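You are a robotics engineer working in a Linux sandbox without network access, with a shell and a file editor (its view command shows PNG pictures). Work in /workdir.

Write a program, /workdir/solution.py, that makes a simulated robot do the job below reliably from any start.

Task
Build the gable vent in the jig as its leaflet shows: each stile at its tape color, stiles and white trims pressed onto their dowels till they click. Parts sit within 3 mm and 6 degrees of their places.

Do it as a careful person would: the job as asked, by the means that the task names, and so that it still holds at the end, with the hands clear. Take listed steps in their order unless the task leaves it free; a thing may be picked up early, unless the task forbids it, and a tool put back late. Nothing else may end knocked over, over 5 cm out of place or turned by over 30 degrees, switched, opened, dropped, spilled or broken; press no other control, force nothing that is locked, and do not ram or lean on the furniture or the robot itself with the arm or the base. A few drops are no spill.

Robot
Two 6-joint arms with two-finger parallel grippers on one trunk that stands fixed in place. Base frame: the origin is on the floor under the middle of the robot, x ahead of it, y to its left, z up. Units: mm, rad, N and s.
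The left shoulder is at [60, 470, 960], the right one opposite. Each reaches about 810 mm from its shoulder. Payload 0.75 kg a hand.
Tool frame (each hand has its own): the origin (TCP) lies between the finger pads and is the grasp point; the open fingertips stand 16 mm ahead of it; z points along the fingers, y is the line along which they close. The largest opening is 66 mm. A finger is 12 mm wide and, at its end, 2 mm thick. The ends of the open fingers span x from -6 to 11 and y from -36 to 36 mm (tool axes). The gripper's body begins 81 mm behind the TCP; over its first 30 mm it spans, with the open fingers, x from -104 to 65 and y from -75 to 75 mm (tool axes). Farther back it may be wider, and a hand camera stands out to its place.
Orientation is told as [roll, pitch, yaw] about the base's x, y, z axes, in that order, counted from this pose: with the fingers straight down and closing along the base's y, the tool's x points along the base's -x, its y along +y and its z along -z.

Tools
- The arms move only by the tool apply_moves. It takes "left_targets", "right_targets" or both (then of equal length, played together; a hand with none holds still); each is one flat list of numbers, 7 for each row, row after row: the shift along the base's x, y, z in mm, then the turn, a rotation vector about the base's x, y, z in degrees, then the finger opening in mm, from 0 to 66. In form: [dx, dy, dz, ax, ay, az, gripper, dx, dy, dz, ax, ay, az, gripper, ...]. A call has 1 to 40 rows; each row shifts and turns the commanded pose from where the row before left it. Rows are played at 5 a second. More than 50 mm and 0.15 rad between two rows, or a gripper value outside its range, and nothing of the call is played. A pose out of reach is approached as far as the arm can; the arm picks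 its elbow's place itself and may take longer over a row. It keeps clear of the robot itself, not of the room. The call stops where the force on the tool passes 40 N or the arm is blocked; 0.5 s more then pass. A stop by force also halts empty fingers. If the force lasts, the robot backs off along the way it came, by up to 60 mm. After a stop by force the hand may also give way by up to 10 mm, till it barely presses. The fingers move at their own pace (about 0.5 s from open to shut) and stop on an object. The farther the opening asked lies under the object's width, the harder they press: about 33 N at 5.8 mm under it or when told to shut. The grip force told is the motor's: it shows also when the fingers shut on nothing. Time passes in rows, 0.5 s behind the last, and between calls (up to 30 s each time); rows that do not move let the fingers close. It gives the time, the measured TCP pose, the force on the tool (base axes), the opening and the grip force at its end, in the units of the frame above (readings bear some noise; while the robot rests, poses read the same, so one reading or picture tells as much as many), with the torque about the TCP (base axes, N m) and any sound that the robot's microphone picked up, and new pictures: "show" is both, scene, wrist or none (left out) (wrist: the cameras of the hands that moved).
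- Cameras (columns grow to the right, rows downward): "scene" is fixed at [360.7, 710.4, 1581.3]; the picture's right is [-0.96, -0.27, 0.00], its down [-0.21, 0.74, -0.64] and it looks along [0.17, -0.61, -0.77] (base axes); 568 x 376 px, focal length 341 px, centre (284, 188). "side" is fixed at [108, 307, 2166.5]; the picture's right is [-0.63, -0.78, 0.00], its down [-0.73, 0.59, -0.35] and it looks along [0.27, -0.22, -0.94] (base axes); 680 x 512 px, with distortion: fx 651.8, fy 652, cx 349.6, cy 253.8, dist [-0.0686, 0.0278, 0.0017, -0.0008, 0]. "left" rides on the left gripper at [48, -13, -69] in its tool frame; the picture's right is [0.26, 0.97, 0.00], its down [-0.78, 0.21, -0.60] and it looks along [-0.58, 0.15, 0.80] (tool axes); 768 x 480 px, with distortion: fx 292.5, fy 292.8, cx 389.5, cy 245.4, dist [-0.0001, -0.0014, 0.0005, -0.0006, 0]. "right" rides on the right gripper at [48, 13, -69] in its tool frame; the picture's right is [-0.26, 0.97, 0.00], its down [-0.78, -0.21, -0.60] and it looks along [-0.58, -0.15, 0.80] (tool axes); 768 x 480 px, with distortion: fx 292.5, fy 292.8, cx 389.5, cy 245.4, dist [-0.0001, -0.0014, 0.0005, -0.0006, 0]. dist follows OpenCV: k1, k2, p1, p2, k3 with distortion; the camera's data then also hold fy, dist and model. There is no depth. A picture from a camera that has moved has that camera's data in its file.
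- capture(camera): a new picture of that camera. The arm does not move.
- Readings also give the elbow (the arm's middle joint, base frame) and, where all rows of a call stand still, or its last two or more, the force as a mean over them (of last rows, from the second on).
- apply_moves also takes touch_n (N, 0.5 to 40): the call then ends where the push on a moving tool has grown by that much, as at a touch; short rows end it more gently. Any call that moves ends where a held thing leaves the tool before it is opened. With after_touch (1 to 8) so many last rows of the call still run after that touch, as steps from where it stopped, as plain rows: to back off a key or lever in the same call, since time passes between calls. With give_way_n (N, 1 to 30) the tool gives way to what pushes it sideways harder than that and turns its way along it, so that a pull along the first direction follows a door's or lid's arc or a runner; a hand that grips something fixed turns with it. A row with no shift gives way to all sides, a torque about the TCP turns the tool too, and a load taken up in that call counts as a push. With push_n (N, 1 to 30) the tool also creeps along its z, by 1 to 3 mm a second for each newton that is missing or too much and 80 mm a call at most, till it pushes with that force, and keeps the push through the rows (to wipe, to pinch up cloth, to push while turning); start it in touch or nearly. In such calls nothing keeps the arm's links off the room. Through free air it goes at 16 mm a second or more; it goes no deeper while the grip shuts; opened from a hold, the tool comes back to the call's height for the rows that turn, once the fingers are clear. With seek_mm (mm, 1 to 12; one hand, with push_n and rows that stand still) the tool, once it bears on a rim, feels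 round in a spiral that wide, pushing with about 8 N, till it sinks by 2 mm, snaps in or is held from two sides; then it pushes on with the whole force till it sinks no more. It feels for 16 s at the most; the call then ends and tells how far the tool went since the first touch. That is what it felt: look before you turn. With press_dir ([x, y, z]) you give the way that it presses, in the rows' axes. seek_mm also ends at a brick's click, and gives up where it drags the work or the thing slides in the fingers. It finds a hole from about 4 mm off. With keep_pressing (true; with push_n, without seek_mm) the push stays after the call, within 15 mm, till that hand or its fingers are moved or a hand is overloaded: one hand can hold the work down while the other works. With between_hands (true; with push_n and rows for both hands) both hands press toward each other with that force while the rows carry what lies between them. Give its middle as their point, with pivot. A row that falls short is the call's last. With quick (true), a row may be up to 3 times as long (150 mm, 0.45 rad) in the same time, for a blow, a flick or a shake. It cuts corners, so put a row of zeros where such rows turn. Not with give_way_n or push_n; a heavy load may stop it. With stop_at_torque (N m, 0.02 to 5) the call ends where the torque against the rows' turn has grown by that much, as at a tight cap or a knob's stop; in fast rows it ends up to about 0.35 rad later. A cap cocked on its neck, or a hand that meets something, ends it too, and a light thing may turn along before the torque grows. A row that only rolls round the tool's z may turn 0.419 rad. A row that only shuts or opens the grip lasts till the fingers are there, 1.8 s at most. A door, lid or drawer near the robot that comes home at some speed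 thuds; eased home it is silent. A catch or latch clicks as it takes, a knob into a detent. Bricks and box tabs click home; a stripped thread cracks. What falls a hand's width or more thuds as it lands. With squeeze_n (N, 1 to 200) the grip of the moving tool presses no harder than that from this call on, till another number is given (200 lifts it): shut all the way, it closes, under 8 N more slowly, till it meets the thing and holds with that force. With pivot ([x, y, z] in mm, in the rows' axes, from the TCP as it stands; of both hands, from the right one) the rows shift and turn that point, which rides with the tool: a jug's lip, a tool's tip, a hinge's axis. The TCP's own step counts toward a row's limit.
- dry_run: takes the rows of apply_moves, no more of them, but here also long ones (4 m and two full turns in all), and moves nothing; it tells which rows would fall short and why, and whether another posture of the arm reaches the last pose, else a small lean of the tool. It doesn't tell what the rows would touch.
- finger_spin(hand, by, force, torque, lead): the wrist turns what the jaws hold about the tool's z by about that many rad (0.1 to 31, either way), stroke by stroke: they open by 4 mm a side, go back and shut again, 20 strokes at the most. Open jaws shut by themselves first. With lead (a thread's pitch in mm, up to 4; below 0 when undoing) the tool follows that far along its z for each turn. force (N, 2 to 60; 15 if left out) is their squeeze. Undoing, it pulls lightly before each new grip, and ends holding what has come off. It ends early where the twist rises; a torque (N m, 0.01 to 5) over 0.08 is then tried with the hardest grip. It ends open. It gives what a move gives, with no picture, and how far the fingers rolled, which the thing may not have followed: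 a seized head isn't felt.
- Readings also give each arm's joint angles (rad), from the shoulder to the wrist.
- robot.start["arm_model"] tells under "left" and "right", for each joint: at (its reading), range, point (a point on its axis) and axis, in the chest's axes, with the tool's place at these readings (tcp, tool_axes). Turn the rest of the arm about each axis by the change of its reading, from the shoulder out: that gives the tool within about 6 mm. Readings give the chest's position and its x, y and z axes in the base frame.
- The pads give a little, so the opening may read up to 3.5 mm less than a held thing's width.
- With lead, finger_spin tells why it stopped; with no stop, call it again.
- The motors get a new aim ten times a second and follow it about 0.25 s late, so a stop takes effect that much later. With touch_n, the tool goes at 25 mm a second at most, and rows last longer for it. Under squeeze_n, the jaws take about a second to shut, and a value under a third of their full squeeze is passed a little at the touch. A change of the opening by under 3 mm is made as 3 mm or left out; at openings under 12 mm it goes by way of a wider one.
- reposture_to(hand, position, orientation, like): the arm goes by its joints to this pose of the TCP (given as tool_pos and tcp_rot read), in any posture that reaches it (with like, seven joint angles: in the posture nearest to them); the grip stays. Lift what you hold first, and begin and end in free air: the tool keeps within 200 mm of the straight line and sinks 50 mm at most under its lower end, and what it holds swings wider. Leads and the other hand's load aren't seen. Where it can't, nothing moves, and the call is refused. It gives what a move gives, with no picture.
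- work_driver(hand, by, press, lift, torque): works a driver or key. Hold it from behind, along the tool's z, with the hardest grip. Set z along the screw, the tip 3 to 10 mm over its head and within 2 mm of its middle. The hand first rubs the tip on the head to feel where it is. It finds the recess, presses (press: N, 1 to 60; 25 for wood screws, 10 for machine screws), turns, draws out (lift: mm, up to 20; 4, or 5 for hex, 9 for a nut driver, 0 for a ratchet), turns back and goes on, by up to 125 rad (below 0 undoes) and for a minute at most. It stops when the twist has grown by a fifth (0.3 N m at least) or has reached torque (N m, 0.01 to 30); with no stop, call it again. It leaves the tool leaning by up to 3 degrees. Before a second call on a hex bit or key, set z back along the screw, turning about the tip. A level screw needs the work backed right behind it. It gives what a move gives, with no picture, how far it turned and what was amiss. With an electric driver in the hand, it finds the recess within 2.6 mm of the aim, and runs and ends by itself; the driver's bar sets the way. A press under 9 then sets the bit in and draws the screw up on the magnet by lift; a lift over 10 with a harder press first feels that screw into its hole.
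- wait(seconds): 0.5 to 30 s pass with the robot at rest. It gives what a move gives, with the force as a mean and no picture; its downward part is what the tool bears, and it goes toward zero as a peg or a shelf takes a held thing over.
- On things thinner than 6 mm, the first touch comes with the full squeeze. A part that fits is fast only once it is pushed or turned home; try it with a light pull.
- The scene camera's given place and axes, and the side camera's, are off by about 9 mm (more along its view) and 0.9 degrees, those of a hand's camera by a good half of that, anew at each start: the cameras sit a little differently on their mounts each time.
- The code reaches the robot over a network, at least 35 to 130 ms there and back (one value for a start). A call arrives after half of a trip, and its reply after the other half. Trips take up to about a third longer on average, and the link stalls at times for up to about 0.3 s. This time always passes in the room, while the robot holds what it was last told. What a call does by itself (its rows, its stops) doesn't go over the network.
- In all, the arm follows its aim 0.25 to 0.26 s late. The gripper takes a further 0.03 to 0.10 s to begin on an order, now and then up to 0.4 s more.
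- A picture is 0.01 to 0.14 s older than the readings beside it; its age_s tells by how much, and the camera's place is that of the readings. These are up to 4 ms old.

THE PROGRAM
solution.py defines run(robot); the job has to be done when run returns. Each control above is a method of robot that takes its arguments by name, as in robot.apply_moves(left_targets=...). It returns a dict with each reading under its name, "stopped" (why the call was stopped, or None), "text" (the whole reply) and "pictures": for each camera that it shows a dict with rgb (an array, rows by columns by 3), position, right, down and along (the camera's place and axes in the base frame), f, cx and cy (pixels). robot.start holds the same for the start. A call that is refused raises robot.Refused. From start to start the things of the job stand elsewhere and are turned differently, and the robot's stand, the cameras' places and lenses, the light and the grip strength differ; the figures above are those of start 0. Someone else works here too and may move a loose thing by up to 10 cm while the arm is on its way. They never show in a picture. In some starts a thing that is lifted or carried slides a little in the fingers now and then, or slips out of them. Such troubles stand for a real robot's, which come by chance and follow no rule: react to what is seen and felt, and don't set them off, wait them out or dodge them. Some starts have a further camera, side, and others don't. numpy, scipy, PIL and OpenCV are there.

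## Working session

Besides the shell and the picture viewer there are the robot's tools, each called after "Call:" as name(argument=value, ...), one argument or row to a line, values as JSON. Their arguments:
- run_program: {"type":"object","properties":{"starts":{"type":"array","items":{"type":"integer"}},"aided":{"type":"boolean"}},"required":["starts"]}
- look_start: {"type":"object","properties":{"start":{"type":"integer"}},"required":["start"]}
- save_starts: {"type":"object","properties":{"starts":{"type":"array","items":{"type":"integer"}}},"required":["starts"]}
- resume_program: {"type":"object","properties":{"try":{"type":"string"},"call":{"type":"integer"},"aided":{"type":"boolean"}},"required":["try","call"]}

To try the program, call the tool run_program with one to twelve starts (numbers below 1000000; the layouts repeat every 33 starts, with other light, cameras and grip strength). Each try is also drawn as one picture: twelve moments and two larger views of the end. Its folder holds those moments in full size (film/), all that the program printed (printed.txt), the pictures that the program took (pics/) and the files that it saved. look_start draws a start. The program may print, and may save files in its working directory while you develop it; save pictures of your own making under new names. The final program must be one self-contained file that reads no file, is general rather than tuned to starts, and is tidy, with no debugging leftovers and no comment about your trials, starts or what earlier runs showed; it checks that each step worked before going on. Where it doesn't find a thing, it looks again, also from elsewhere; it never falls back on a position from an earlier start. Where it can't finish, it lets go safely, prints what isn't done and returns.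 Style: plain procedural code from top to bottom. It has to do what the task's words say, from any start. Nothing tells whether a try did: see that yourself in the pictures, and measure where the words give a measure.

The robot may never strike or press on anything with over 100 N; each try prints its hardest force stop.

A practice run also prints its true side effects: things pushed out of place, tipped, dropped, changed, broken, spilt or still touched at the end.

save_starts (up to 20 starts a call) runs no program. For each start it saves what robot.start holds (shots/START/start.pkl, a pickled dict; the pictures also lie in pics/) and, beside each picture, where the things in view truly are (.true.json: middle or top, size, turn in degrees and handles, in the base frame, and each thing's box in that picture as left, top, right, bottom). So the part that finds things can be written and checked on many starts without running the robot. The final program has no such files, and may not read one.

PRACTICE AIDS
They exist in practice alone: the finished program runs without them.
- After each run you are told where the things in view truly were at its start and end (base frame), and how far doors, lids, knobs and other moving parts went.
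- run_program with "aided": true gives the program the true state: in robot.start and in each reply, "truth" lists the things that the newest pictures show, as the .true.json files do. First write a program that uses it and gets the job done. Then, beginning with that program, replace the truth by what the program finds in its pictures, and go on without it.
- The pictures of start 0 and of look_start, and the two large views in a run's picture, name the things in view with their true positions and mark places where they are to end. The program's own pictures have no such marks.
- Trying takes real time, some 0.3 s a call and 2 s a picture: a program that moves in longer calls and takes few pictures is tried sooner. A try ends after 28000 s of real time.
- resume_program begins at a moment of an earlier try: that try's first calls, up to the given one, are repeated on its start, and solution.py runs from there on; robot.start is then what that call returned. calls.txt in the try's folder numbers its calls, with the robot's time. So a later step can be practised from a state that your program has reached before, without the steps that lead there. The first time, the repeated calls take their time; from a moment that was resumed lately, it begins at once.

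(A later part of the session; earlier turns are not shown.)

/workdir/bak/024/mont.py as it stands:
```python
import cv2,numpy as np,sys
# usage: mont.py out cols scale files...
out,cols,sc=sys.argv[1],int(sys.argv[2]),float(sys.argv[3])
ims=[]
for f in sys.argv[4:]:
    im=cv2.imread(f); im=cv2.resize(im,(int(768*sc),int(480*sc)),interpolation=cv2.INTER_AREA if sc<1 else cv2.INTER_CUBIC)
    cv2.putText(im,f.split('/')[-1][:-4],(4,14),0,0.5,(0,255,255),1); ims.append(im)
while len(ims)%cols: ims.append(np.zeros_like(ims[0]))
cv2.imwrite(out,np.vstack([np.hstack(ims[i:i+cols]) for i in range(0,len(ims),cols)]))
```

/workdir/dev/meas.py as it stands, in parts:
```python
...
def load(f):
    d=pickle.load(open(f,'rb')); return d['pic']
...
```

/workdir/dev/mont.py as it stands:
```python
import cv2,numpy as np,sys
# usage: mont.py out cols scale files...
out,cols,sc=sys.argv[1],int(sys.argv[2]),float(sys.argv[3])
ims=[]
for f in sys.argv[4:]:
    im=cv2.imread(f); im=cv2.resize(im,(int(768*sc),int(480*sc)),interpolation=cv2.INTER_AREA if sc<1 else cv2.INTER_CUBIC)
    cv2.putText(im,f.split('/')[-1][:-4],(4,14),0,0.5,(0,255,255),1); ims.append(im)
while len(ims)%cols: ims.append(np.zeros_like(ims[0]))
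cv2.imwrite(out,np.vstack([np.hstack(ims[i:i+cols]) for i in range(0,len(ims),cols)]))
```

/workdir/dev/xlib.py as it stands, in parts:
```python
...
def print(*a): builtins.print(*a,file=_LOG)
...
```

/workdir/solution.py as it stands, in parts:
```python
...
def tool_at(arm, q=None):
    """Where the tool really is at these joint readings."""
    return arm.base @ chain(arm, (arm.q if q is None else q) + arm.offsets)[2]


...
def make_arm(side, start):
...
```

View /workdir/runs/039_start405/film.png

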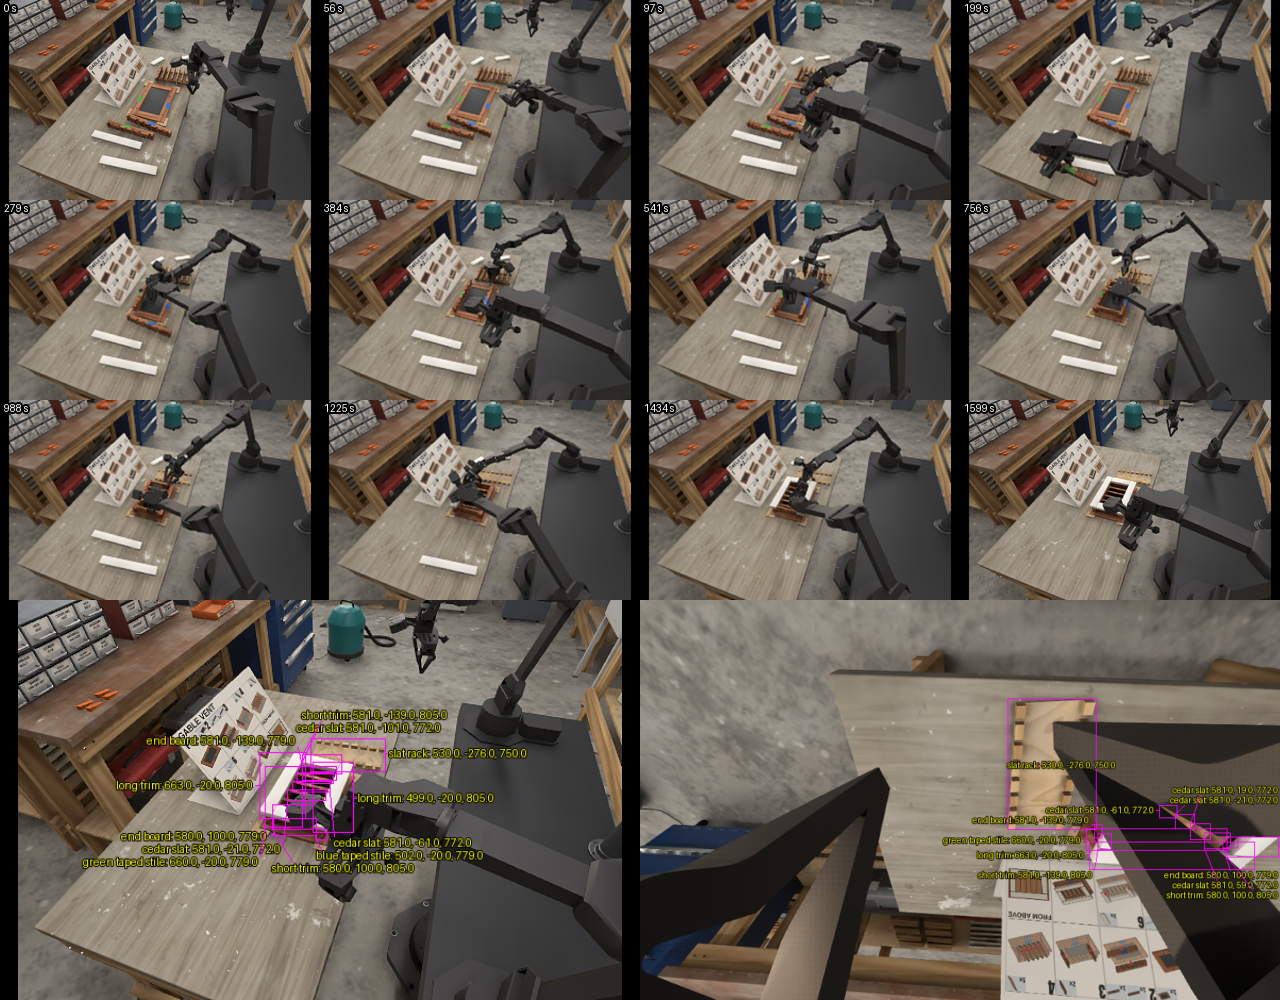

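```bash
cd /workdir && grep -n "^def " solution.py | tail -40; sed -n '/^def run(/,$p' solution.py; grep -n "PARK\|def park" solution.py | head
```

```text
1969:def firmly_held(arm):
1976:def best_opening(world, arm, part, tool, width, widest=12):
1986:def close_on(world, arm, part, grasp, width):
1996:def let_go(world, arm, up=0.0):
2007:def shut_fingers(world, arm):
2018:def see_resting(world, part, views):
2037:def pick_up(world, plan):
2066:def passing_pose(world, giver, taker, grasp, width, opening):
2092:def pass_over(world, giver, index):
2122:def set_down(world, arm, place):
2133:def lay_down(world, arm):
2151:def fingertip_poses(world, way, count):
2161:def shoves(part):
2188:def plan_shove(world, part, ways):
2217:def shove(world, plan):
2237:def offsets_from(place, part, level=0.0):
2243:def tipping_in(place, part, rim, end):
2252:def put_in(world, arm, seat, twin, tilt, release):
2324:def pushing_pose(world, part, point, way):
2338:def push(world, seat, wished, force):
2364:def clicks_missing(world):
2368:def has_clicked(world, seat):
2372:def see_seated(world, seat):
2397:def drive_home(world, seat):
2415:def press_again(world):
2427:def back_off(world, arm):
2441:def look_round(world, spot):
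2450:def search_again(world, part, views, area):
2468:def find_again(world, part):
2488:def recover(world, seat):
2513:def lies_on_frame(world, part):
2518:def plan_taking(world, parts, seat):
2530:def plan_holding(world, arm, seat):
2544:def next_move(world, seat):
2572:def is_filled(seat):
2576:def fill(world, seat):
2597:def get_to_know(world):
2622:def finish(world):
2633:def make_world(robot):
2639:def run(robot):
def run(robot):
    world = make_world(robot)
    try:
        get_to_know(world)
        for seat in world.seats:
            if not fill(world, seat):
                break
    except world.troubles as trouble:
        print(trouble)
    finish(world)
    missing = [seat.kind for seat in world.seats if not is_filled(seat)]
    if missing:
        print("Not done: " + ", ".join(missing))
    elif clicks_missing(world) > 0:
        print("Not done: a part that popped loose has not clicked again")
    else:
        print("The vent is built.")
890:def park(world, arm):
```

Call:
run_program(
  starts=[429,433,438,442,447,455,459],
)

```text
start 429: the program ran to its end; ended at 1620 s after 898 calls; force stops 0; side effects: none; picture: runs/040_start429/film.png
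truly, at the start (base frame, mm): end board middle [638.0, -321.0, 773.0], turned -103.0 degrees; end board middle [671.0, -328.0, 773.0], turned -103.0 degrees; cedar slat middle [472.0, -283.0, 770.0], turned -103.0 degrees; cedar slat middle [505.0, -291.0, 770.0], turned -103.0 degrees; cedar slat middle [538.0, -298.0, 770.0], turned -103.0 degrees; cedar slat middle [571.0, -306.0, 770.0], turned -103.0 degrees; cedar slat middle [605.0, -313.0, 770.0], turned -103.0 degrees; blue taped stile middle [594.0, 169.0, 767.0], turned 0.0 degrees; green taped stile middle [642.0, 236.0, 767.0], turned 11.0 degrees; long trim middle [563.0, 323.0, 749.0], turned -3.0 degrees; long trim middle [556.0, 429.0, 749.0], turned 162.0 degrees; short trim middle [509.0, -491.0, 749.0], turned 172.0 degrees; short trim middle [639.0, -486.0, 749.0], turned -94.0 degrees; screen frame middle [580.0, -20.0, 753.0], turned -90.0 degrees
truly, at the end (base frame, mm): end board middle [581.0, -139.0, 779.0], turned 180.0 degrees; end board middle [581.0, 100.0, 779.0], turned 0.0 degrees; cedar slat middle [581.0, 19.0, 772.0], turned 0.0 degrees; cedar slat middle [581.0, 59.0, 772.0], turned 180.0 degrees; cedar slat middle [581.0, -101.0, 772.0], turned 180.0 degrees; cedar slat middle [581.0, -61.0, 772.0], turned 0.0 degrees; cedar slat middle [582.0, -21.0, 772.0], turned 0.0 degrees; blue taped stile middle [502.0, -20.0, 779.0], turned -90.0 degrees; green taped stile middle [660.0, -20.0, 779.0], turned -90.0 degrees; long trim middle [663.0, -20.0, 805.0], turned -90.0 degrees; long trim middle [499.0, -20.0, 805.0], turned 90.0 degrees; short trim middle [581.0, -139.0, 805.0], turned 0.0 degrees; short trim middle [581.0, 100.0, 805.0], turned 0.0 degrees; slat rack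 middle [567.0, -305.0, 750.0], turned -103.0 degrees
long trim: the long trim is no longer where it was
The vent is built.

start 433: the program ran to its end; ended at 1468 s after 810 calls; force stops 0; side effects: none; picture: runs/040_start433/film.png
truly, at the start (base frame, mm): end board middle [603.0, -181.0, 773.0], turned -87.0 degrees; end board middle [637.0, -179.0, 773.0], turned -87.0 degrees; cedar slat middle [433.0, -188.0, 770.0], turned -87.0 degrees; cedar slat middle [467.0, -187.0, 770.0], turned -87.0 degrees; cedar slat middle [501.0, -185.0, 770.0], turned -87.0 degrees; cedar slat middle [535.0, -184.0, 770.0], turned -87.0 degrees; cedar slat middle [569.0, -182.0, 770.0], turned -87.0 degrees; blue taped stile middle [483.0, 273.0, 767.0], turned -4.0 degrees; green taped stile middle [525.0, 338.0, 767.0], turned 8.0 degrees; long trim middle [512.0, 409.0, 749.0], turned -2.0 degrees; long trim middle [611.0, 533.0, 749.0], turned 17.0 degrees; short trim middle [449.0, -404.0, 749.0], turned -143.0 degrees; short trim middle [619.0, -334.0, 749.0], turned 176.0 degrees; slat rack middle [535.0, -184.0, 750.0], turned -87.0 degrees; screen frame middle [530.0, 80.0, 753.0], turned -90.0 degrees
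truly, at the end (base frame, mm): end board middle [531.0, -39.0, 779.0], turned -180.0 degrees; end board middle [530.0, 199.0, 779.0], turned 0.0 degrees; cedar slat middle [531.0, -2.0, 772.0], turned -180.0 degrees; cedar slat middle [532.0, 38.0, 772.0], turned -180.0 degrees; cedar slat middle [531.0, 78.0, 772.0], turned -180.0 degrees; cedar slat middle [531.0, 118.0, 772.0], turned -180.0 degrees; cedar slat middle [530.0, 158.0, 772.0], turned -180.0 degrees; blue taped stile middle [452.0, 80.0, 779.0], turned -90.0 degrees; green taped stile middle [610.0, 80.0, 779.0], turned -90.0 degrees; long trim middle [449.0, 80.0, 805.0], turned 90.0 degrees; long trim middle [613.0, 80.0, 805.0], turned -90.0 degrees; short trim middle [531.0, -39.0, 805.0], turned 0.0 degrees; short trim middle [530.0, 199.0, 805.0], turned 0.0 degrees; slat rack middle [530.0, -184.0, 750.0], turned -88.0 degrees
The vent is built.

start 438: the program ran to its end; ended at 1611 s after 851 calls; force stops 0; side effects: none; picture: runs/040_start438/film.png
truly, at the start (base frame, mm): end board middle [600.0, -270.0, 773.0], turned -85.0 degrees; end board middle [634.0, -267.0, 773.0], turned -85.0 degrees; cedar slat middle [431.0, -284.0, 770.0], turned -85.0 degrees; cedar slat middle [465.0, -281.0, 770.0], turned -85.0 degrees; cedar slat middle [498.0, -278.0, 770.0], turned -85.0 degrees; cedar slat middle [532.0, -276.0, 770.0], turned -85.0 degrees; cedar slat middle [566.0, -273.0, 770.0], turned -85.0 degrees; blue taped stile middle [545.0, 180.0, 767.0], turned -8.0 degrees; green taped stile middle [629.0, 240.0, 767.0], turned 180.0 degrees; long trim middle [675.0, 312.0, 749.0], turned 2.0 degrees; long trim middle [556.0, 417.0, 749.0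], turned 6.0 degrees; short trim middle [527.0, -526.0, 749.0], turned -148.0 degrees; short trim middle [707.0, -428.0, 749.0], turned 62.0 degrees; slat rack middle [532.0, -276.0, 750.0], turned -85.0 degrees; screen frame middle [580.0, -20.0, 753.0], turned -90.0 degrees
truly, at the end (base frame, mm): end board middle [581.0, -140.0, 779.0], turned -180.0 degrees; end board middle [581.0, 99.0, 779.0], turned 0.0 degrees; cedar slat middle [581.0, -102.0, 772.0], turned 180.0 degrees; cedar slat middle [582.0, -62.0, 772.0], turned 0.0 degrees; cedar slat middle [582.0, -22.0, 772.0], turned 0.0 degrees; cedar slat middle [581.0, 18.0, 772.0], turned 180.0 degrees; cedar slat middle [582.0, 58.0, 772.0], turned 0.0 degrees; blue taped stile middle [502.0, -21.0, 779.0], turned -90.0 degrees; green taped stile middle [660.0, -21.0, 779.0], turned -90.0 degrees; long trim middle [663.0, -21.0, 805.0], turned -90.0 degrees; long trim middle [499.0, -21.0, 805.0], turned -90.0 degrees; short trim middle [581.0, -140.0, 805.0], turned 180.0 degrees; short trim middle [581.0, 99.0, 805.0], turned -180.0 degrees; slat rack middle [529.0, -276.0, 750.0], turned -86.0 degrees
The vent is built.

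start 442: the program ran to its end; ended at 1471 s after 790 calls; force stops 0; side effects: none; picture: runs/040_start442/film.png
truly, at the start (base frame, mm): end board middle [610.0, -274.0, 773.0], turned -110.0 degrees; end board middle [642.0, -286.0, 773.0], turned -110.0 degrees; cedar slat middle [450.0, -216.0, 770.0], turned -110.0 degrees; cedar slat middle [482.0, -227.0, 770.0], turned -110.0 degrees; cedar slat middle [514.0, -239.0, 770.0], turned -110.0 degrees; cedar slat middle [546.0, -251.0, 770.0], turned -110.0 degrees; cedar slat middle [578.0, -263.0, 770.0], turned -110.0 degrees; blue taped stile middle [541.0, 244.0, 767.0], turned -5.0 degrees; green taped stile middle [530.0, 294.0, 767.0], turned 0.0 degrees; long trim middle [581.0, 361.0, 749.0], turned -6.0 degrees; long trim middle [502.0, 508.0, 749.0], turned 12.0 degrees; short trim middle [461.0, -482.0, 749.0], turned -94.0 degrees; short trim middle [584.0, -464.0, 749.0], turned 12.0 degrees; screen frame middle [530.0, 30.0, 753.0], turned -90.0 degrees; slat rack middle [546.0, -251.0, 750.0], turned -110.0 degrees
truly, at the end (base frame, mm): end board middle [529.0, -89.0, 779.0], turned 180.0 degrees; end board middle [530.0, 149.0, 779.0], turned 0.0 degrees; cedar slat middle [530.0, -11.0, 772.0], turned 0.0 degrees; cedar slat middle [531.0, 109.0, 772.0], turned 0.0 degrees; cedar slat middle [529.0, 69.0, 772.0], turned 180.0 degrees; cedar slat middle [530.0, 29.0, 772.0], turned 180.0 degrees; cedar slat middle [530.0, -51.0, 772.0], turned 0.0 degrees; blue taped stile middle [451.0, 31.0, 779.0], turned -90.0 degrees; green taped stile middle [609.0, 30.0, 779.0], turned -90.0 degrees; long trim middle [448.0, 31.0, 805.0], turned -90.0 degrees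; long trim middle [612.0, 30.0, 805.0], turned 90.0 degrees; short trim middle [529.0, -89.0, 805.0], turned 0.0 degrees; short trim middle [530.0, 149.0, 805.0], turned 180.0 degrees; slat rack middle [541.0, -251.0, 750.0], turned -111.0 degrees
The vent is built.

start 447: the program ran to its end; ended at 1583 s after 879 calls; force stops 0; side effects: none; picture: runs/040_start447/film.png
truly, at the start (base frame, mm): end board middle [553.0, -272.0, 773.0], turned -75.0 degrees; end board middle [586.0, -263.0, 773.0], turned -75.0 degrees; cedar slat middle [389.0, -315.0, 770.0], turned -75.0 degrees; cedar slat middle [422.0, -306.0, 770.0], turned -75.0 degrees; cedar slat middle [454.0, -297.0, 770.0], turned -75.0 degrees; cedar slat middle [487.0, -289.0, 770.0], turned -75.0 degrees; cedar slat middle [520.0, -280.0, 770.0], turned -75.0 degrees; blue taped stile middle [626.0, 170.0, 767.0], turned -5.0 degrees; green taped stile middle [519.0, 233.0, 767.0], turned 0.0 degrees; long trim middle [499.0, 316.0, 749.0], turned 176.0 degrees; long trim middle [495.0, 460.0, 749.0], turned 154.0 degrees; short trim middle [407.0, -492.0, 749.0], turned 121.0 degrees; short trim middle [681.0, -471.0, 749.0], turned -103.0 degrees; slat rack middle [487.0, -289.0, 750.0], turned -75.0 degrees; screen frame middle [530.0, -20.0, 753.0], turned -90.0 degrees
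truly, at the end (base frame, mm): end board middle [531.0, -138.0, 779.0], turned 0.0 degrees; end board middle [531.0, 100.0, 779.0], turned 0.0 degrees; cedar slat middle [531.0, -101.0, 772.0], turned 180.0 degrees; cedar slat middle [531.0, -61.0, 772.0], turned 0.0 degrees; cedar slat middle [530.0, -21.0, 772.0], turned 0.0 degrees; cedar slat middle [530.0, 19.0, 772.0], turned 180.0 degrees; cedar slat middle [531.0, 59.0, 772.0], turned 180.0 degrees; blue taped stile middle [452.0, -19.0, 779.0], turned -90.0 degrees; green taped stile middle [610.0, -19.0, 779.0], turned -90.0 degrees; long trim middle [449.0, -19.0, 805.0], turned -90.0 degrees; long trim middle [613.0, -19.0, 805.0], turned 90.0 degrees; short trim middle [531.0, -138.0, 805.0], turned 0.0 degrees; short trim middle [531.0, 100.0, 805.0], turned 0.0 degrees; slat rack middle [481.0, -290.0, 750.0], turned -76.0 degrees
slat: out of reach
The vent is built.

start 455: the program ran to its end; ended at 1474 s after 815 calls; force stops 0; side effects: none; picture: runs/040_start455/film.png
truly, at the start (base frame, mm): end board middle [639.0, -233.0, 773.0], turned -90.0 degrees; end board middle [673.0, -233.0, 773.0], turned -90.0 degrees; cedar slat middle [469.0, -233.0, 770.0], turned -90.0 degrees; cedar slat middle [503.0, -233.0, 770.0], turned -90.0 degrees; cedar slat middle [537.0, -233.0, 770.0], turned -90.0 degrees; cedar slat middle [571.0, -233.0, 770.0], turned -90.0 degrees; cedar slat middle [605.0, -233.0, 770.0], turned -90.0 degrees; blue taped stile middle [575.0, 218.0, 767.0], turned 4.0 degrees; green taped stile middle [576.0, 295.0, 767.0], turned 2.0 degrees; long trim middle [608.0, 356.0, 749.0], turned -1.0 degrees; long trim middle [638.0,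 491.0, 749.0], turned 6.0 degrees; short trim middle [509.0, -438.0, 749.0], turned -89.0 degrees; short trim middle [655.0, -452.0, 749.0], turned 117.0 degrees; slat rack middle [571.0, -233.0, 750.0], turned -90.0 degrees; screen frame middle [580.0, 30.0, 753.0], turned -90.0 degrees
truly, at the end (base frame, mm): end board middle [581.0, -89.0, 779.0], turned 180.0 degrees; end board middle [581.0, 149.0, 779.0], turned 0.0 degrees; cedar slat middle [581.0, -52.0, 772.0], turned 0.0 degrees; cedar slat middle [582.0, 28.0, 772.0], turned 0.0 degrees; cedar slat middle [582.0, 68.0, 772.0], turned 180.0 degrees; cedar slat middle [581.0, -12.0, 772.0], turned 0.0 degrees; cedar slat middle [582.0, 108.0, 772.0], turned 180.0 degrees; blue taped stile middle [502.0, 30.0, 779.0], turned -90.0 degrees; green taped stile middle [660.0, 30.0, 779.0], turned -90.0 degrees; long trim middle [663.0, 30.0, 805.0], turned -90.0 degrees; long trim middle [499.0, 30.0, 805.0], turned -90.0 degrees; short trim middle [581.0, -89.0, 805.0], turned 180.0 degrees; short trim middle [581.0, 149.0, 805.0], turned 0.0 degrees; slat rack middle [567.0, -233.0, 750.0], turned -90.0 degrees
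The vent is built.

start 459: the program ran to its end; ended at 1451 s after 819 calls; force stops 0; side effects: none; picture: runs/040_start459/film.png
truly, at the start (base frame, mm): end board middle [667.0, -262.0, 773.0], turned -94.0 degrees; end board middle [701.0, -265.0, 773.0], turned -94.0 degrees; cedar slat middle [497.0, -249.0, 770.0], turned -94.0 degrees; cedar slat middle [531.0, -252.0, 770.0], turned -94.0 degrees; cedar slat middle [565.0, -255.0, 770.0], turned -94.0 degrees; cedar slat middle [599.0, -257.0, 770.0], turned -94.0 degrees; cedar slat middle [633.0, -260.0, 770.0], turned -94.0 degrees; blue taped stile middle [523.0, 234.0, 767.0], turned -3.0 degrees; green taped stile middle [547.0, 282.0, 767.0], turned 1.0 degrees; long trim middle [578.0, 400.0, 749.0], turned -8.0 degrees; long trim middle [576.0, 548.0, 749.0], turned 18.0 degrees; short trim middle [495.0, -370.0, 749.0], turned 0.0 degrees; short trim middle [553.0, -468.0, 749.0], turned 1.0 degrees; screen frame middle [580.0, 30.0, 753.0], turned -90.0 degrees; slat rack middle [599.0, -257.0, 750.0], turned -94.0 degrees
truly, at the end (base frame, mm): end board middle [579.0, -89.0, 779.0], turned 180.0 degrees; end board middle [580.0, 149.0, 779.0], turned 0.0 degrees; cedar slat middle [579.0, -52.0, 772.0], turned 0.0 degrees; cedar slat middle [580.0, -12.0, 772.0], turned 180.0 degrees; cedar slat middle [581.0, 28.0, 772.0], turned 0.0 degrees; cedar slat middle [580.0, 68.0, 772.0], turned 0.0 degrees; cedar slat middle [580.0, 108.0, 772.0], turned 180.0 degrees; blue taped stile middle [501.0, 30.0, 779.0], turned -90.0 degrees; green taped stile middle [659.0, 29.0, 779.0], turned -90.0 degrees; long trim middle [498.0, 30.0, 805.0], turned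 -90.0 degrees; long trim middle [662.0, 29.0, 805.0], turned -90.0 degrees; short trim middle [579.0, -89.0, 805.0], turned 180.0 degrees; short trim middle [580.0, 149.0, 805.0], turned 0.0 degrees; slat rack middle [595.0, -257.0, 750.0], turned -95.0 degrees
end board: the hand does not get round the end board
The vent is built.
```

```bash
cd /workdir; cmp solution.py bak/final_v3.py && echo same; sed -n '1,60p' solution.py; sed -n '888,905p' solution.py; sed -n '2336,2426p' solution.py; sed -n '2570,2640p' solution.py
```

```text
same
"""Builds the gable vent: stiles, end boards, slats, long trims and short trims, in the leaflet's order.

The hands' cameras find the frame and the parts by fitting their edges, and both arms are calibrated
against the frame. Each part is picked up, passed to the other hand if its seat calls for that, measured
in the hand, guided into its seat, pressed home and measured there. After a setback the hands draw back,
whatever has gone astray is looked for again, and the step is planned anew.
"""

from types import SimpleNamespace as Bag

import cv2
import numpy as np
from scipy.optimize import least_squares
from scipy.spatial import ConvexHull
from scipy.spatial.transform import Rotation

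# ---------------------------------------------------------------- poses (4 x 4, mm)

EX, EY, EZ = np.eye(3)


def unit(v):
    v = np.asarray(v, float)
    return v / np.maximum(np.linalg.norm(v, axis=-1, keepdims=True), 1e-12)


def pose(R=None, p=(0, 0, 0)):
    T = np.eye(4)
    if R is not None:
        T[:3, :3] = R
    T[:3, 3] = p
    return T


def shift(x, y=None, z=None):
    return pose(None, x if y is None else (x, y, z))


def spin(axis, degrees):
    return pose(cv2.Rodrigues(unit(axis) * np.radians(degrees))[0])


def inv(T):
    return pose(T[:3, :3].T, -T[:3, :3].T @ T[:3, 3])


def carry(T, points):
    return np.asarray(points, float) @ T[:3, :3].T + T[:3, 3]


def rotvec(R):
    return Rotation.from_matrix(R[:3, :3]).as_rotvec()


def nudged(T, step, about):
    """T turned by step[3:] (rad) about a point and shifted by step[:3]."""
    R = cv2.Rodrigues(np.asarray(step[3:], float))[0]
    return pose(R, about - R @ about + step[:3]) @ T




def park(world, arm):
    """Draws an arm back to its own side."""
    outward = 1 if arm.side == "left" else -1
    rest = np.array([-0.25 * outward, -0.25, 1.85, 0, 1.5, 0])
    for q in route(world, arm, rest) or route(world, arm, rest, 10.0) or []:
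        swing(world, arm, q)


def between(A, B, t):
    step = np.r_[B[:3, 3] - A[:3, 3], rotvec(B @ inv(A))]
    return np.array([nudged(A, k * step, A[:3, 3]) for k in t])


def glide(world, arm, *poses, pace=12.0, learn=0.5, **options):
    """Moves the tool on straight lines through these poses, by so many mm a row."""
    corners, lines = [tool_at(arm), *poses], []


def push(world, seat, wished, force):
    """Pushes on the part's top towards its seat, as near the wished place along it as a hand can."""
    part, place = seat.part, world.frame.T @ seat.T
    y, way = {"blue stile": -3, "green stile": 3}.get(part.kind, 0), -place[:3, 2]
    options, roll = [], (inv(place) @ part.T)[2, 1]
    y += 11 * np.sign(roll) * (abs(roll) > 0.1 and "trim" in part.kind)
    for x in wished + np.array([0, -28, 28, -56, 56] if part.shape.hi[0] > 100 else [0, -12, 12]):
        if abs(x) < part.shape.hi[0] - 15:
            cost, arm, tool = pushing_pose(world, part, carry(part.T, (x, y, part.shape.hi[2])), way)
            options.append(Bag(cost=cost + abs(x - wished) / 25, arm=arm, tool=tool, x=x))
    best = min(options, key=lambda option: option.cost)
    if best.arm is None:
        raise Setback("the %s cannot be reached for pressing" % part.kind)
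    arm, tool = best.arm, best.tool
    seat.pushes += 1
    shut_fingers(world, arm)
    make_room(world, arm, [tool, shift(offsets_from(place, part)[:, 2].max() * way) @ tool])
    travel(world, arm, shift(-26 * way) @ tool)
    hover(world, arm, shift(-5 * way) @ tool)
    for level, rows in ((4, 6), (force, 12), (1, 8)):
        stopped = send(world, arm, [arm.aim] * rows, push_n=level, give_way_n=2, press_dir=way.tolist())
        if stopped:
            break
    glide(world, arm, shift(-30 * way) @ tool, pace=6, learn=0)


def clicks_missing(world):
    return sum(seat.clicks for seat in world.seats if seat.part is not None) - world.snaps + world.pops


def has_clicked(world, seat):
    return seat.clicks and (world.snaps > seat.snaps or clicks_missing(world) <= 0)


def see_seated(world, seat):
    """Measures a part that was let go in its seat, and gives the heights of its ends.

    One that is not seen, or seems to be out although it has clicked, is looked at again from other sides."""
    part, place, clicked = seat.part, world.frame.T @ seat.T, has_clicked(world, seat)
    last, views = part.T, []
    starts = [place, last] + [place @ shift(0, 0, h) for h in np.arange(6, seat.depth + 1, 7)]
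    for _ in range(2):
        part.T = place
        for arm in world.arms:
            arm.grip = WIDE_OPEN
            views.append(go_and_look(world, arm, part, views, built(world, part), (120, 260)))
        seen = fit_from(world, part, starts, views[-2:], dict(sigma=(2, 2, 4, 3, 3, 1.5)), built(world, part), 0.75) > 0.42
        offsets = np.array([offsets_from(place, part, level) for level in (0, 0.5, 1)])
        heights, aside = offsets[0, :, 2], np.abs(offsets[..., :2]).max((1, 2)).min()
        if seen and aside < (3.0 if seat.clicks and not clicked else 6.0) and heights.max() < seat.depth - (0.5 if seat.clicks else 1.5):
            return heights
        if seen and not clicked:
            break
    seat.part, seat.pushes = None, 0
    if not seen:
        part.T, part.astray = last, True
    raise Setback("the %s is not in its seat" % part.kind)


def drive_home(world, seat):
    """Pushes a part that is in its seat till it is all the way down and, if it is one that clicks, has clicked."""
    part = seat.part
    reach = {"end board": 55, "slat": 45, "short trim": 30}.get(part.kind, 65)
    if seat.clicks and not has_clicked(world, seat) and not seat.pushes and gap(part.T, world.frame.T @ seat.T)[1] < 4:
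        push(world, seat, 0, 26)
    for force in (30, 30, 30, 30, 0) if seat.clicks else (6, 10, 14, 18, 0):
        heights = see_seated(world, seat)
        if heights.max() < (2.6 if seat.pushes > 2 else 1.6) and has_clicked(world, seat) == seat.clicks:
            part.T, part.placed = world.frame.T @ seat.T, True
            return
        if force:
            end = np.sign(heights[1] - heights[0]) if np.ptp(heights) > 1.5 else (0, 1, -1)[seat.pushes % 3]
            push(world, seat, end * reach, force)
    seat.part, seat.pushes = None, 0
    raise Setback("the %s is not home" % part.kind)


def press_again(world):
    """Presses the stiles and trims that lie uppermost till whatever has popped loose has clicked again."""
    seats = [seat for seat in world.seats if seat.clicks and seat.part is not None]
    for side in (0, 1, -1):
        for k, seat in enumerate(seats):
            covered = any(np.linalg.norm(later.T[:2, 3] - seat.T[:2, 3]) < 10 for later in seats[k + 1:])
            if not covered and clicks_missing(world) > 0:
                push(world, seat, 0.45 * side * seat.part.shape.hi[0], 30)


# ---------------------------------------------------------------- after a setback



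def is_filled(seat):
    return seat.part is not None and seat.part.placed


def fill(world, seat):
    """Gets a part into the seat, whatever goes wrong on the way. Gives whether that worked."""
    grasps_of(world, seat.kind).penalty[:] = 0
    troubled, setbacks = False, 0
    for _ in range(60):
        try:
            if troubled:
                recover(world, seat)
                troubled = False
            if is_filled(seat):
                press_again(world)
                break
            next_move(world, seat)
        except world.troubles as trouble:
            print("%s: %s" % (seat.kind, trouble))
            troubled, setbacks = True, setbacks + 1
            if setbacks > MOST_SETBACKS:
                break
    return is_filled(seat)


def get_to_know(world):
    """Finds the frame, measures both arms against it and finds all the parts."""
    left, right = world.arms
    stand = make_zone((-400, 180, -620, 620, 500, 875), *[(-10, 130, y - 70, y + 70, 800, 1010) for y in (-470, 470)])
    world.fixtures = [stand, make_zone((230, 1000, -800, 800, 700, 830), (640, 1000, -450, 450, 700, 1020))]
    park(world, right)
    if not (find_frame(world, left) or find_frame(world, right)):
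        raise Setback("the frame was not found")
    x, y = world.frame.T[:2, 3]
    behind = make_zone((x + 170, 1000, y - 400, y + 400, 700, 880), (x + 215, 1000, y - 400, y + 400, 700, 1020))
    over_table = make_zone((230, 1000, -800, 800, 700, 810))
    world.fixtures = [stand, world.frame, behind, over_table]
    views = []
    for count, arm in enumerate(world.arms):
        park(world, other_arm(world, arm))
        views += learn_arm(world, arm, world.arms[:count + 1]) + survey(world, arm)
    for _ in range(3):
        refresh(views)
        if find_all(world, views):
            break
        views += survey(world, left, 1.0) + survey(world, right, 1.0)
    leaflet_seen = any(b.kind == "leaflet" for b in world.fixtures)
    world.fixtures = [b for b in world.fixtures if b is not over_table and not (leaflet_seen and b is behind)]


def finish(world):
    """Lays down what a hand still holds and draws both arms back."""
    for arm in sorted(world.arms, key=lambda a: a.held is None):
        for action in (back_off, lay_down, lay_down, park):
            try:
                if action is not lay_down or arm.held is not None:
                    action(world, arm)
            except world.troubles as trouble:
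                print("%s arm: %s" % (arm.side, trouble))


def make_world(robot):
    return Bag(robot=robot, arms=[make_arm(side, robot.start) for side in ("left", "right")],
               frame=make_body("frame"), seats=leaflet_seats(), fixtures=[], parts=[], grasps={}, trying=[],
               snaps=0, pops=0, dice=np.random.default_rng(0), troubles=(Setback, robot.Refused, ValueError))


def run(robot):
    world = make_world(robot)
```

```bash
cd /workdir && grep -n -i "trial\|earlier run\|debug\|TODO\|start [0-9]\|runs/\|\btruth\b\|open(\|pickle\|imwrite\|imread\|np\.load\|np\.save" solution.py; echo ---; grep -n "print(" solution.py; echo ---; grep -n "^import\|^from\|^class" solution.py; ls runs/040_start429/film; python3 dev/mont.py tmp/ends040.png 4 0.55 $(for d in runs/039_start* runs/040_start*; do ls $d/film/* | sort | tail -1; done)
```

```text
---
2590:            print("%s: %s" % (seat.kind, trouble))
2630:                print("%s arm: %s" % (arm.side, trouble))
2647:        print(trouble)
2651:        print("Not done: " + ", ".join(missing))
2653:        print("Not done: a part that popped loose has not clicked again")
2655:        print("The vent is built.")
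---
9:from types import SimpleNamespace as Bag
11:import cv2
12:import numpy as np
13:from scipy.optimize import least_squares
14:from scipy.spatial import ConvexHull
15:from scipy.spatial.transform import Rotation
793:class Setback(Exception):
00_0s.png
01_52s.png
02_97s.png
03_185s.png
04_263s.png
05_383s.png
06_536s.png
07_751s.png
08_977s.png
09_1205s.png
10_1410s.png
11_1620s.png
```

View /workdir/tmp/ends040.png

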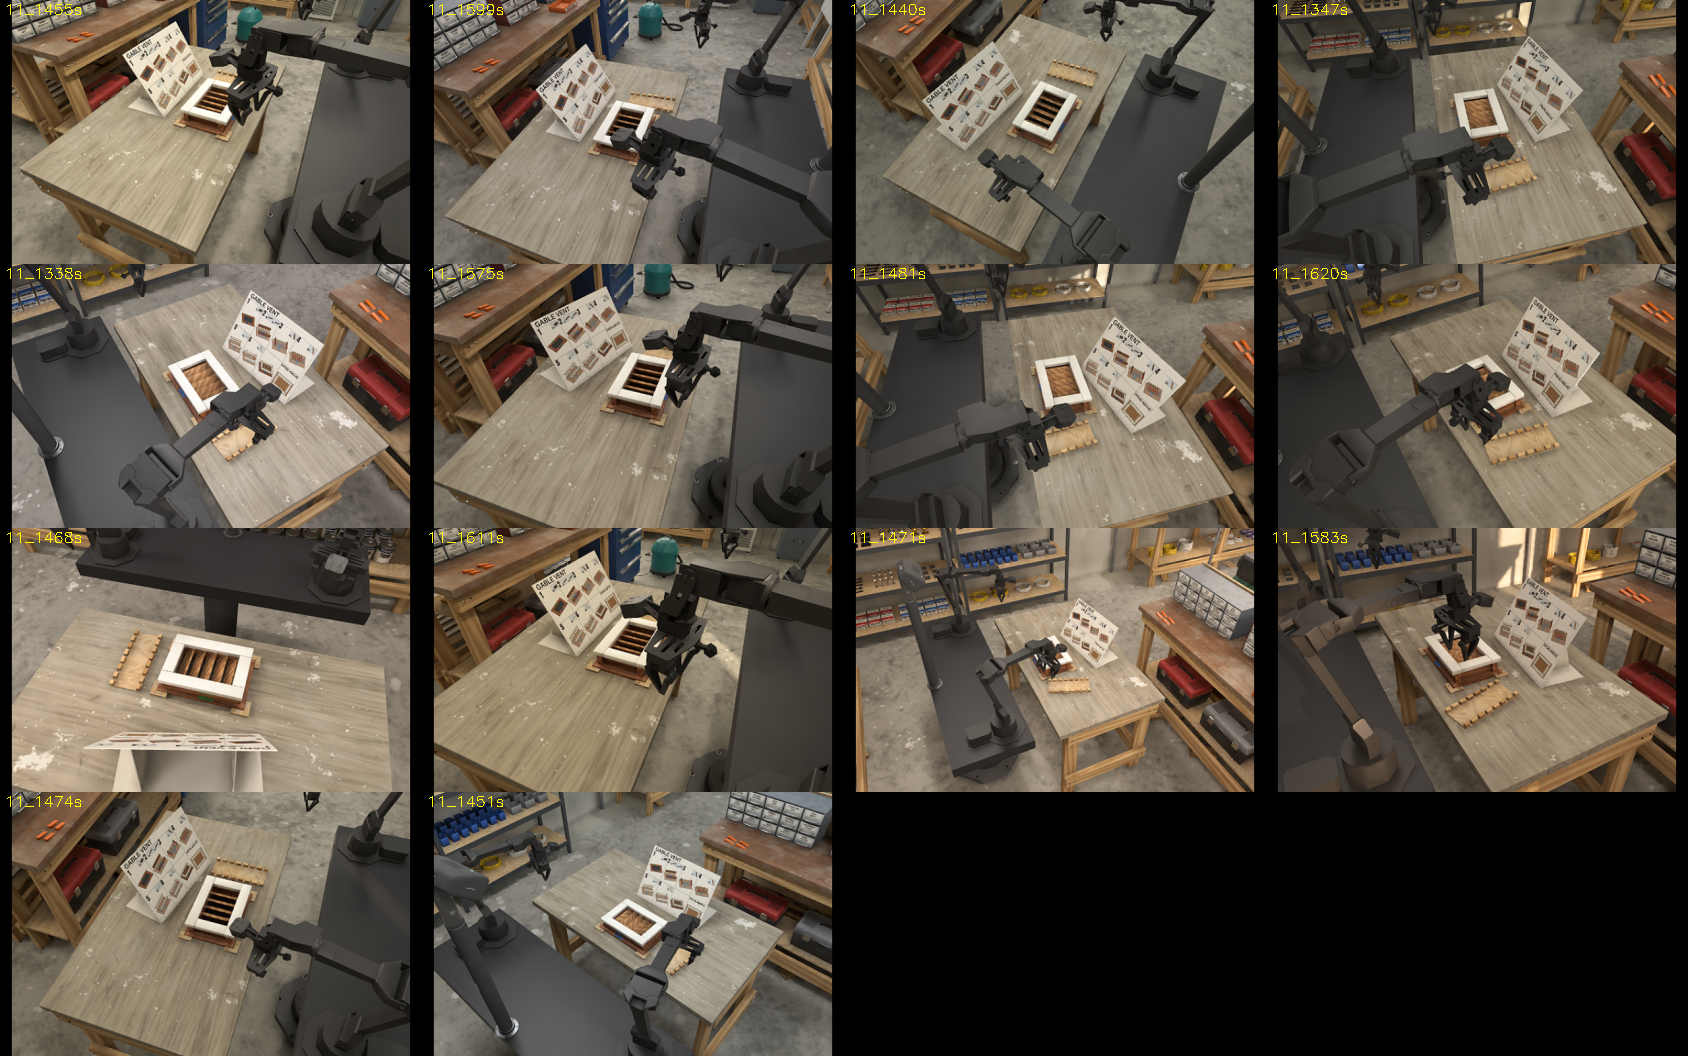

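```bash
cd /workdir && grep -n "^def " solution.py | sed -n '30,75p'; sed -n '/^def make_arm/,/^def /p' solution.py; sed -n '/^def tool_at/,/^def /p' solution.py; ls shots | head -3
```

```text
268:def make_view(picture):
302:def hidden_by(planes, eye, points):
312:def visible_edges(view, body, bodies, spacing=4.0):
341:def draw_edges(e):
353:def edge_rates(e, centre):
361:def in_pixels(e, width):
365:def search_edges(e, width):
393:def matched(e, width):
402:def cross_matrix(v):
406:def tie(node, sigma, to=None, about=(0, 0, 0), axes=np.eye(3)):
415:def fit(views, bodies, ties, widths, others=()):
464:def support(result, body=None, view=None):
471:def edges_found(view, body, others):
492:def turns(axis, angles):
503:def chain(arm, q):
515:def solve(arm, T):
528:def tool_at(arm, q=None):
533:def joints_for(arm, T):
538:def leeway(q):
543:def take_readings(arm, reply):
556:def make_arm(side, start):
569:def set_errors(arm, errors):
579:def pose_miss(A, B, centre):
584:def note_sight(world, view, result):
595:def sight_misses(arm, frame_pose):
604:def calibrate(world, arms, move_frame=False):
621:def finger_corners(opening, side, back=-81.0, grow=0.0):
627:def finger_balls(opening):
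643:def part_balls(shape):
652:def placed_balls(T, balls):
657:def hand_balls(opening, held=None, hold=None):
664:def arm_balls(arm, q, hand):
673:def boxes_of(bodies):
680:def blocks_of(body):
686:def box_clearance(balls, boxes):
695:def overlap(a, b):
701:def ball_clearance(balls, others):
706:def other_arm(world, arm):
710:def standing(world, but=()):
716:def solids(world, but=()):
720:def room_clearance(world, balls, but=()):
724:def own_balls(arm, q=None):
728:def clearance(world, arm, q):
735:def may_swivel(kind, width):
740:def within_table(world, points):
746:def route(world, arm, goal, margin=25.0, tilt=22.0):
def make_arm(side, start):
    arm = Bag(side=side, shoulder=np.array([60.0, 470.0 if side == "left" else -470.0, 960.0]),
              base=np.eye(4), offsets=np.zeros(6), errors=np.zeros(18), sights=[], fingers_seen=None,
              sag=np.zeros(6), way=np.zeros(6), grip=WIDE_OPEN, held=None, hold=None, sure_hold=None, width=0.0, claims=[],
              unsure=True, unseen=0, misses=0)
    take_readings(arm, start)
    view = make_view(start["pictures"][side])
    arm.lens = {k: getattr(view, k) for k in ("fx", "fy", "cx", "cy", "w", "h", "dist", "widest")}
    arm.told_mount = inv(arm.read) @ view.told
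    arm.mount = arm.told_mount.copy()
    return arm


def set_errors(arm, errors):
def tool_at(arm, q=None):
    """Where the tool really is at these joint readings."""
    return arm.base @ chain(arm, (arm.q if q is None else q) + arm.offsets)[2]


def joints_for(arm, T):
0
1
10
```

```bash
cd /workdir && python3 - <<'PY'
import pickle, numpy as np, solution as S
st=pickle.load(open('shots/0/start.pkl','rb'))
for side,o in (('left',1),('right',-1)):
    a=S.make_arm(side,st)
    print(side, S.tool_at(a,np.array([-0.25*o,-0.25,1.85,0,1.5,0]))[:3,3].round())
PY
for d in runs/039_start* runs/040_start*; do echo "$d: $(tail -4 $d/calls.txt | awk '{print $4}' | tr '\n' ' ') | $(tr '\n' ';' < $d/printed.txt)"; done; cmp solution.py runs/040_start459/solution.py && echo "solution.py = tested file"
```

```text
left [ 343.  398. 1057.]
right [ 343. -398. 1057.]
runs/039_start401: reposture_to apply_moves reposture_to apply_moves  | The vent is built.;
runs/039_start405: reposture_to apply_moves reposture_to apply_moves  | The vent is built.;
runs/039_start410: reposture_to apply_moves reposture_to apply_moves  | blue stile: the left hand does not get to its place;The vent is built.;
runs/039_start415: reposture_to apply_moves reposture_to apply_moves  | The vent is built.;
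runs/039_start420: reposture_to apply_moves reposture_to apply_moves  | The vent is built.;
runs/039_start424: reposture_to apply_moves reposture_to apply_moves  | long trim: the fingers did not close on the long trim;The vent is built.;
runs/039_start428: reposture_to apply_moves reposture_to apply_moves  | The vent is built.;
runs/040_start429: reposture_to apply_moves reposture_to apply_moves  | long trim: the long trim is no longer where it was;The vent is built.;
runs/040_start433: reposture_to apply_moves reposture_to apply_moves  | The vent is built.;
runs/040_start438: reposture_to apply_moves reposture_to apply_moves  | The vent is built.;
runs/040_start442: reposture_to apply_moves reposture_to apply_moves  | The vent is built.;
runs/040_start447: reposture_to apply_moves reposture_to apply_moves  | slat: out of reach;The vent is built.;
runs/040_start455: reposture_to apply_moves reposture_to apply_moves  | The vent is built.;
runs/040_start459: reposture_to apply_moves reposture_to apply_moves  | end board: the hand does not get round the end board;The vent is built.;
solution.py = tested file
```

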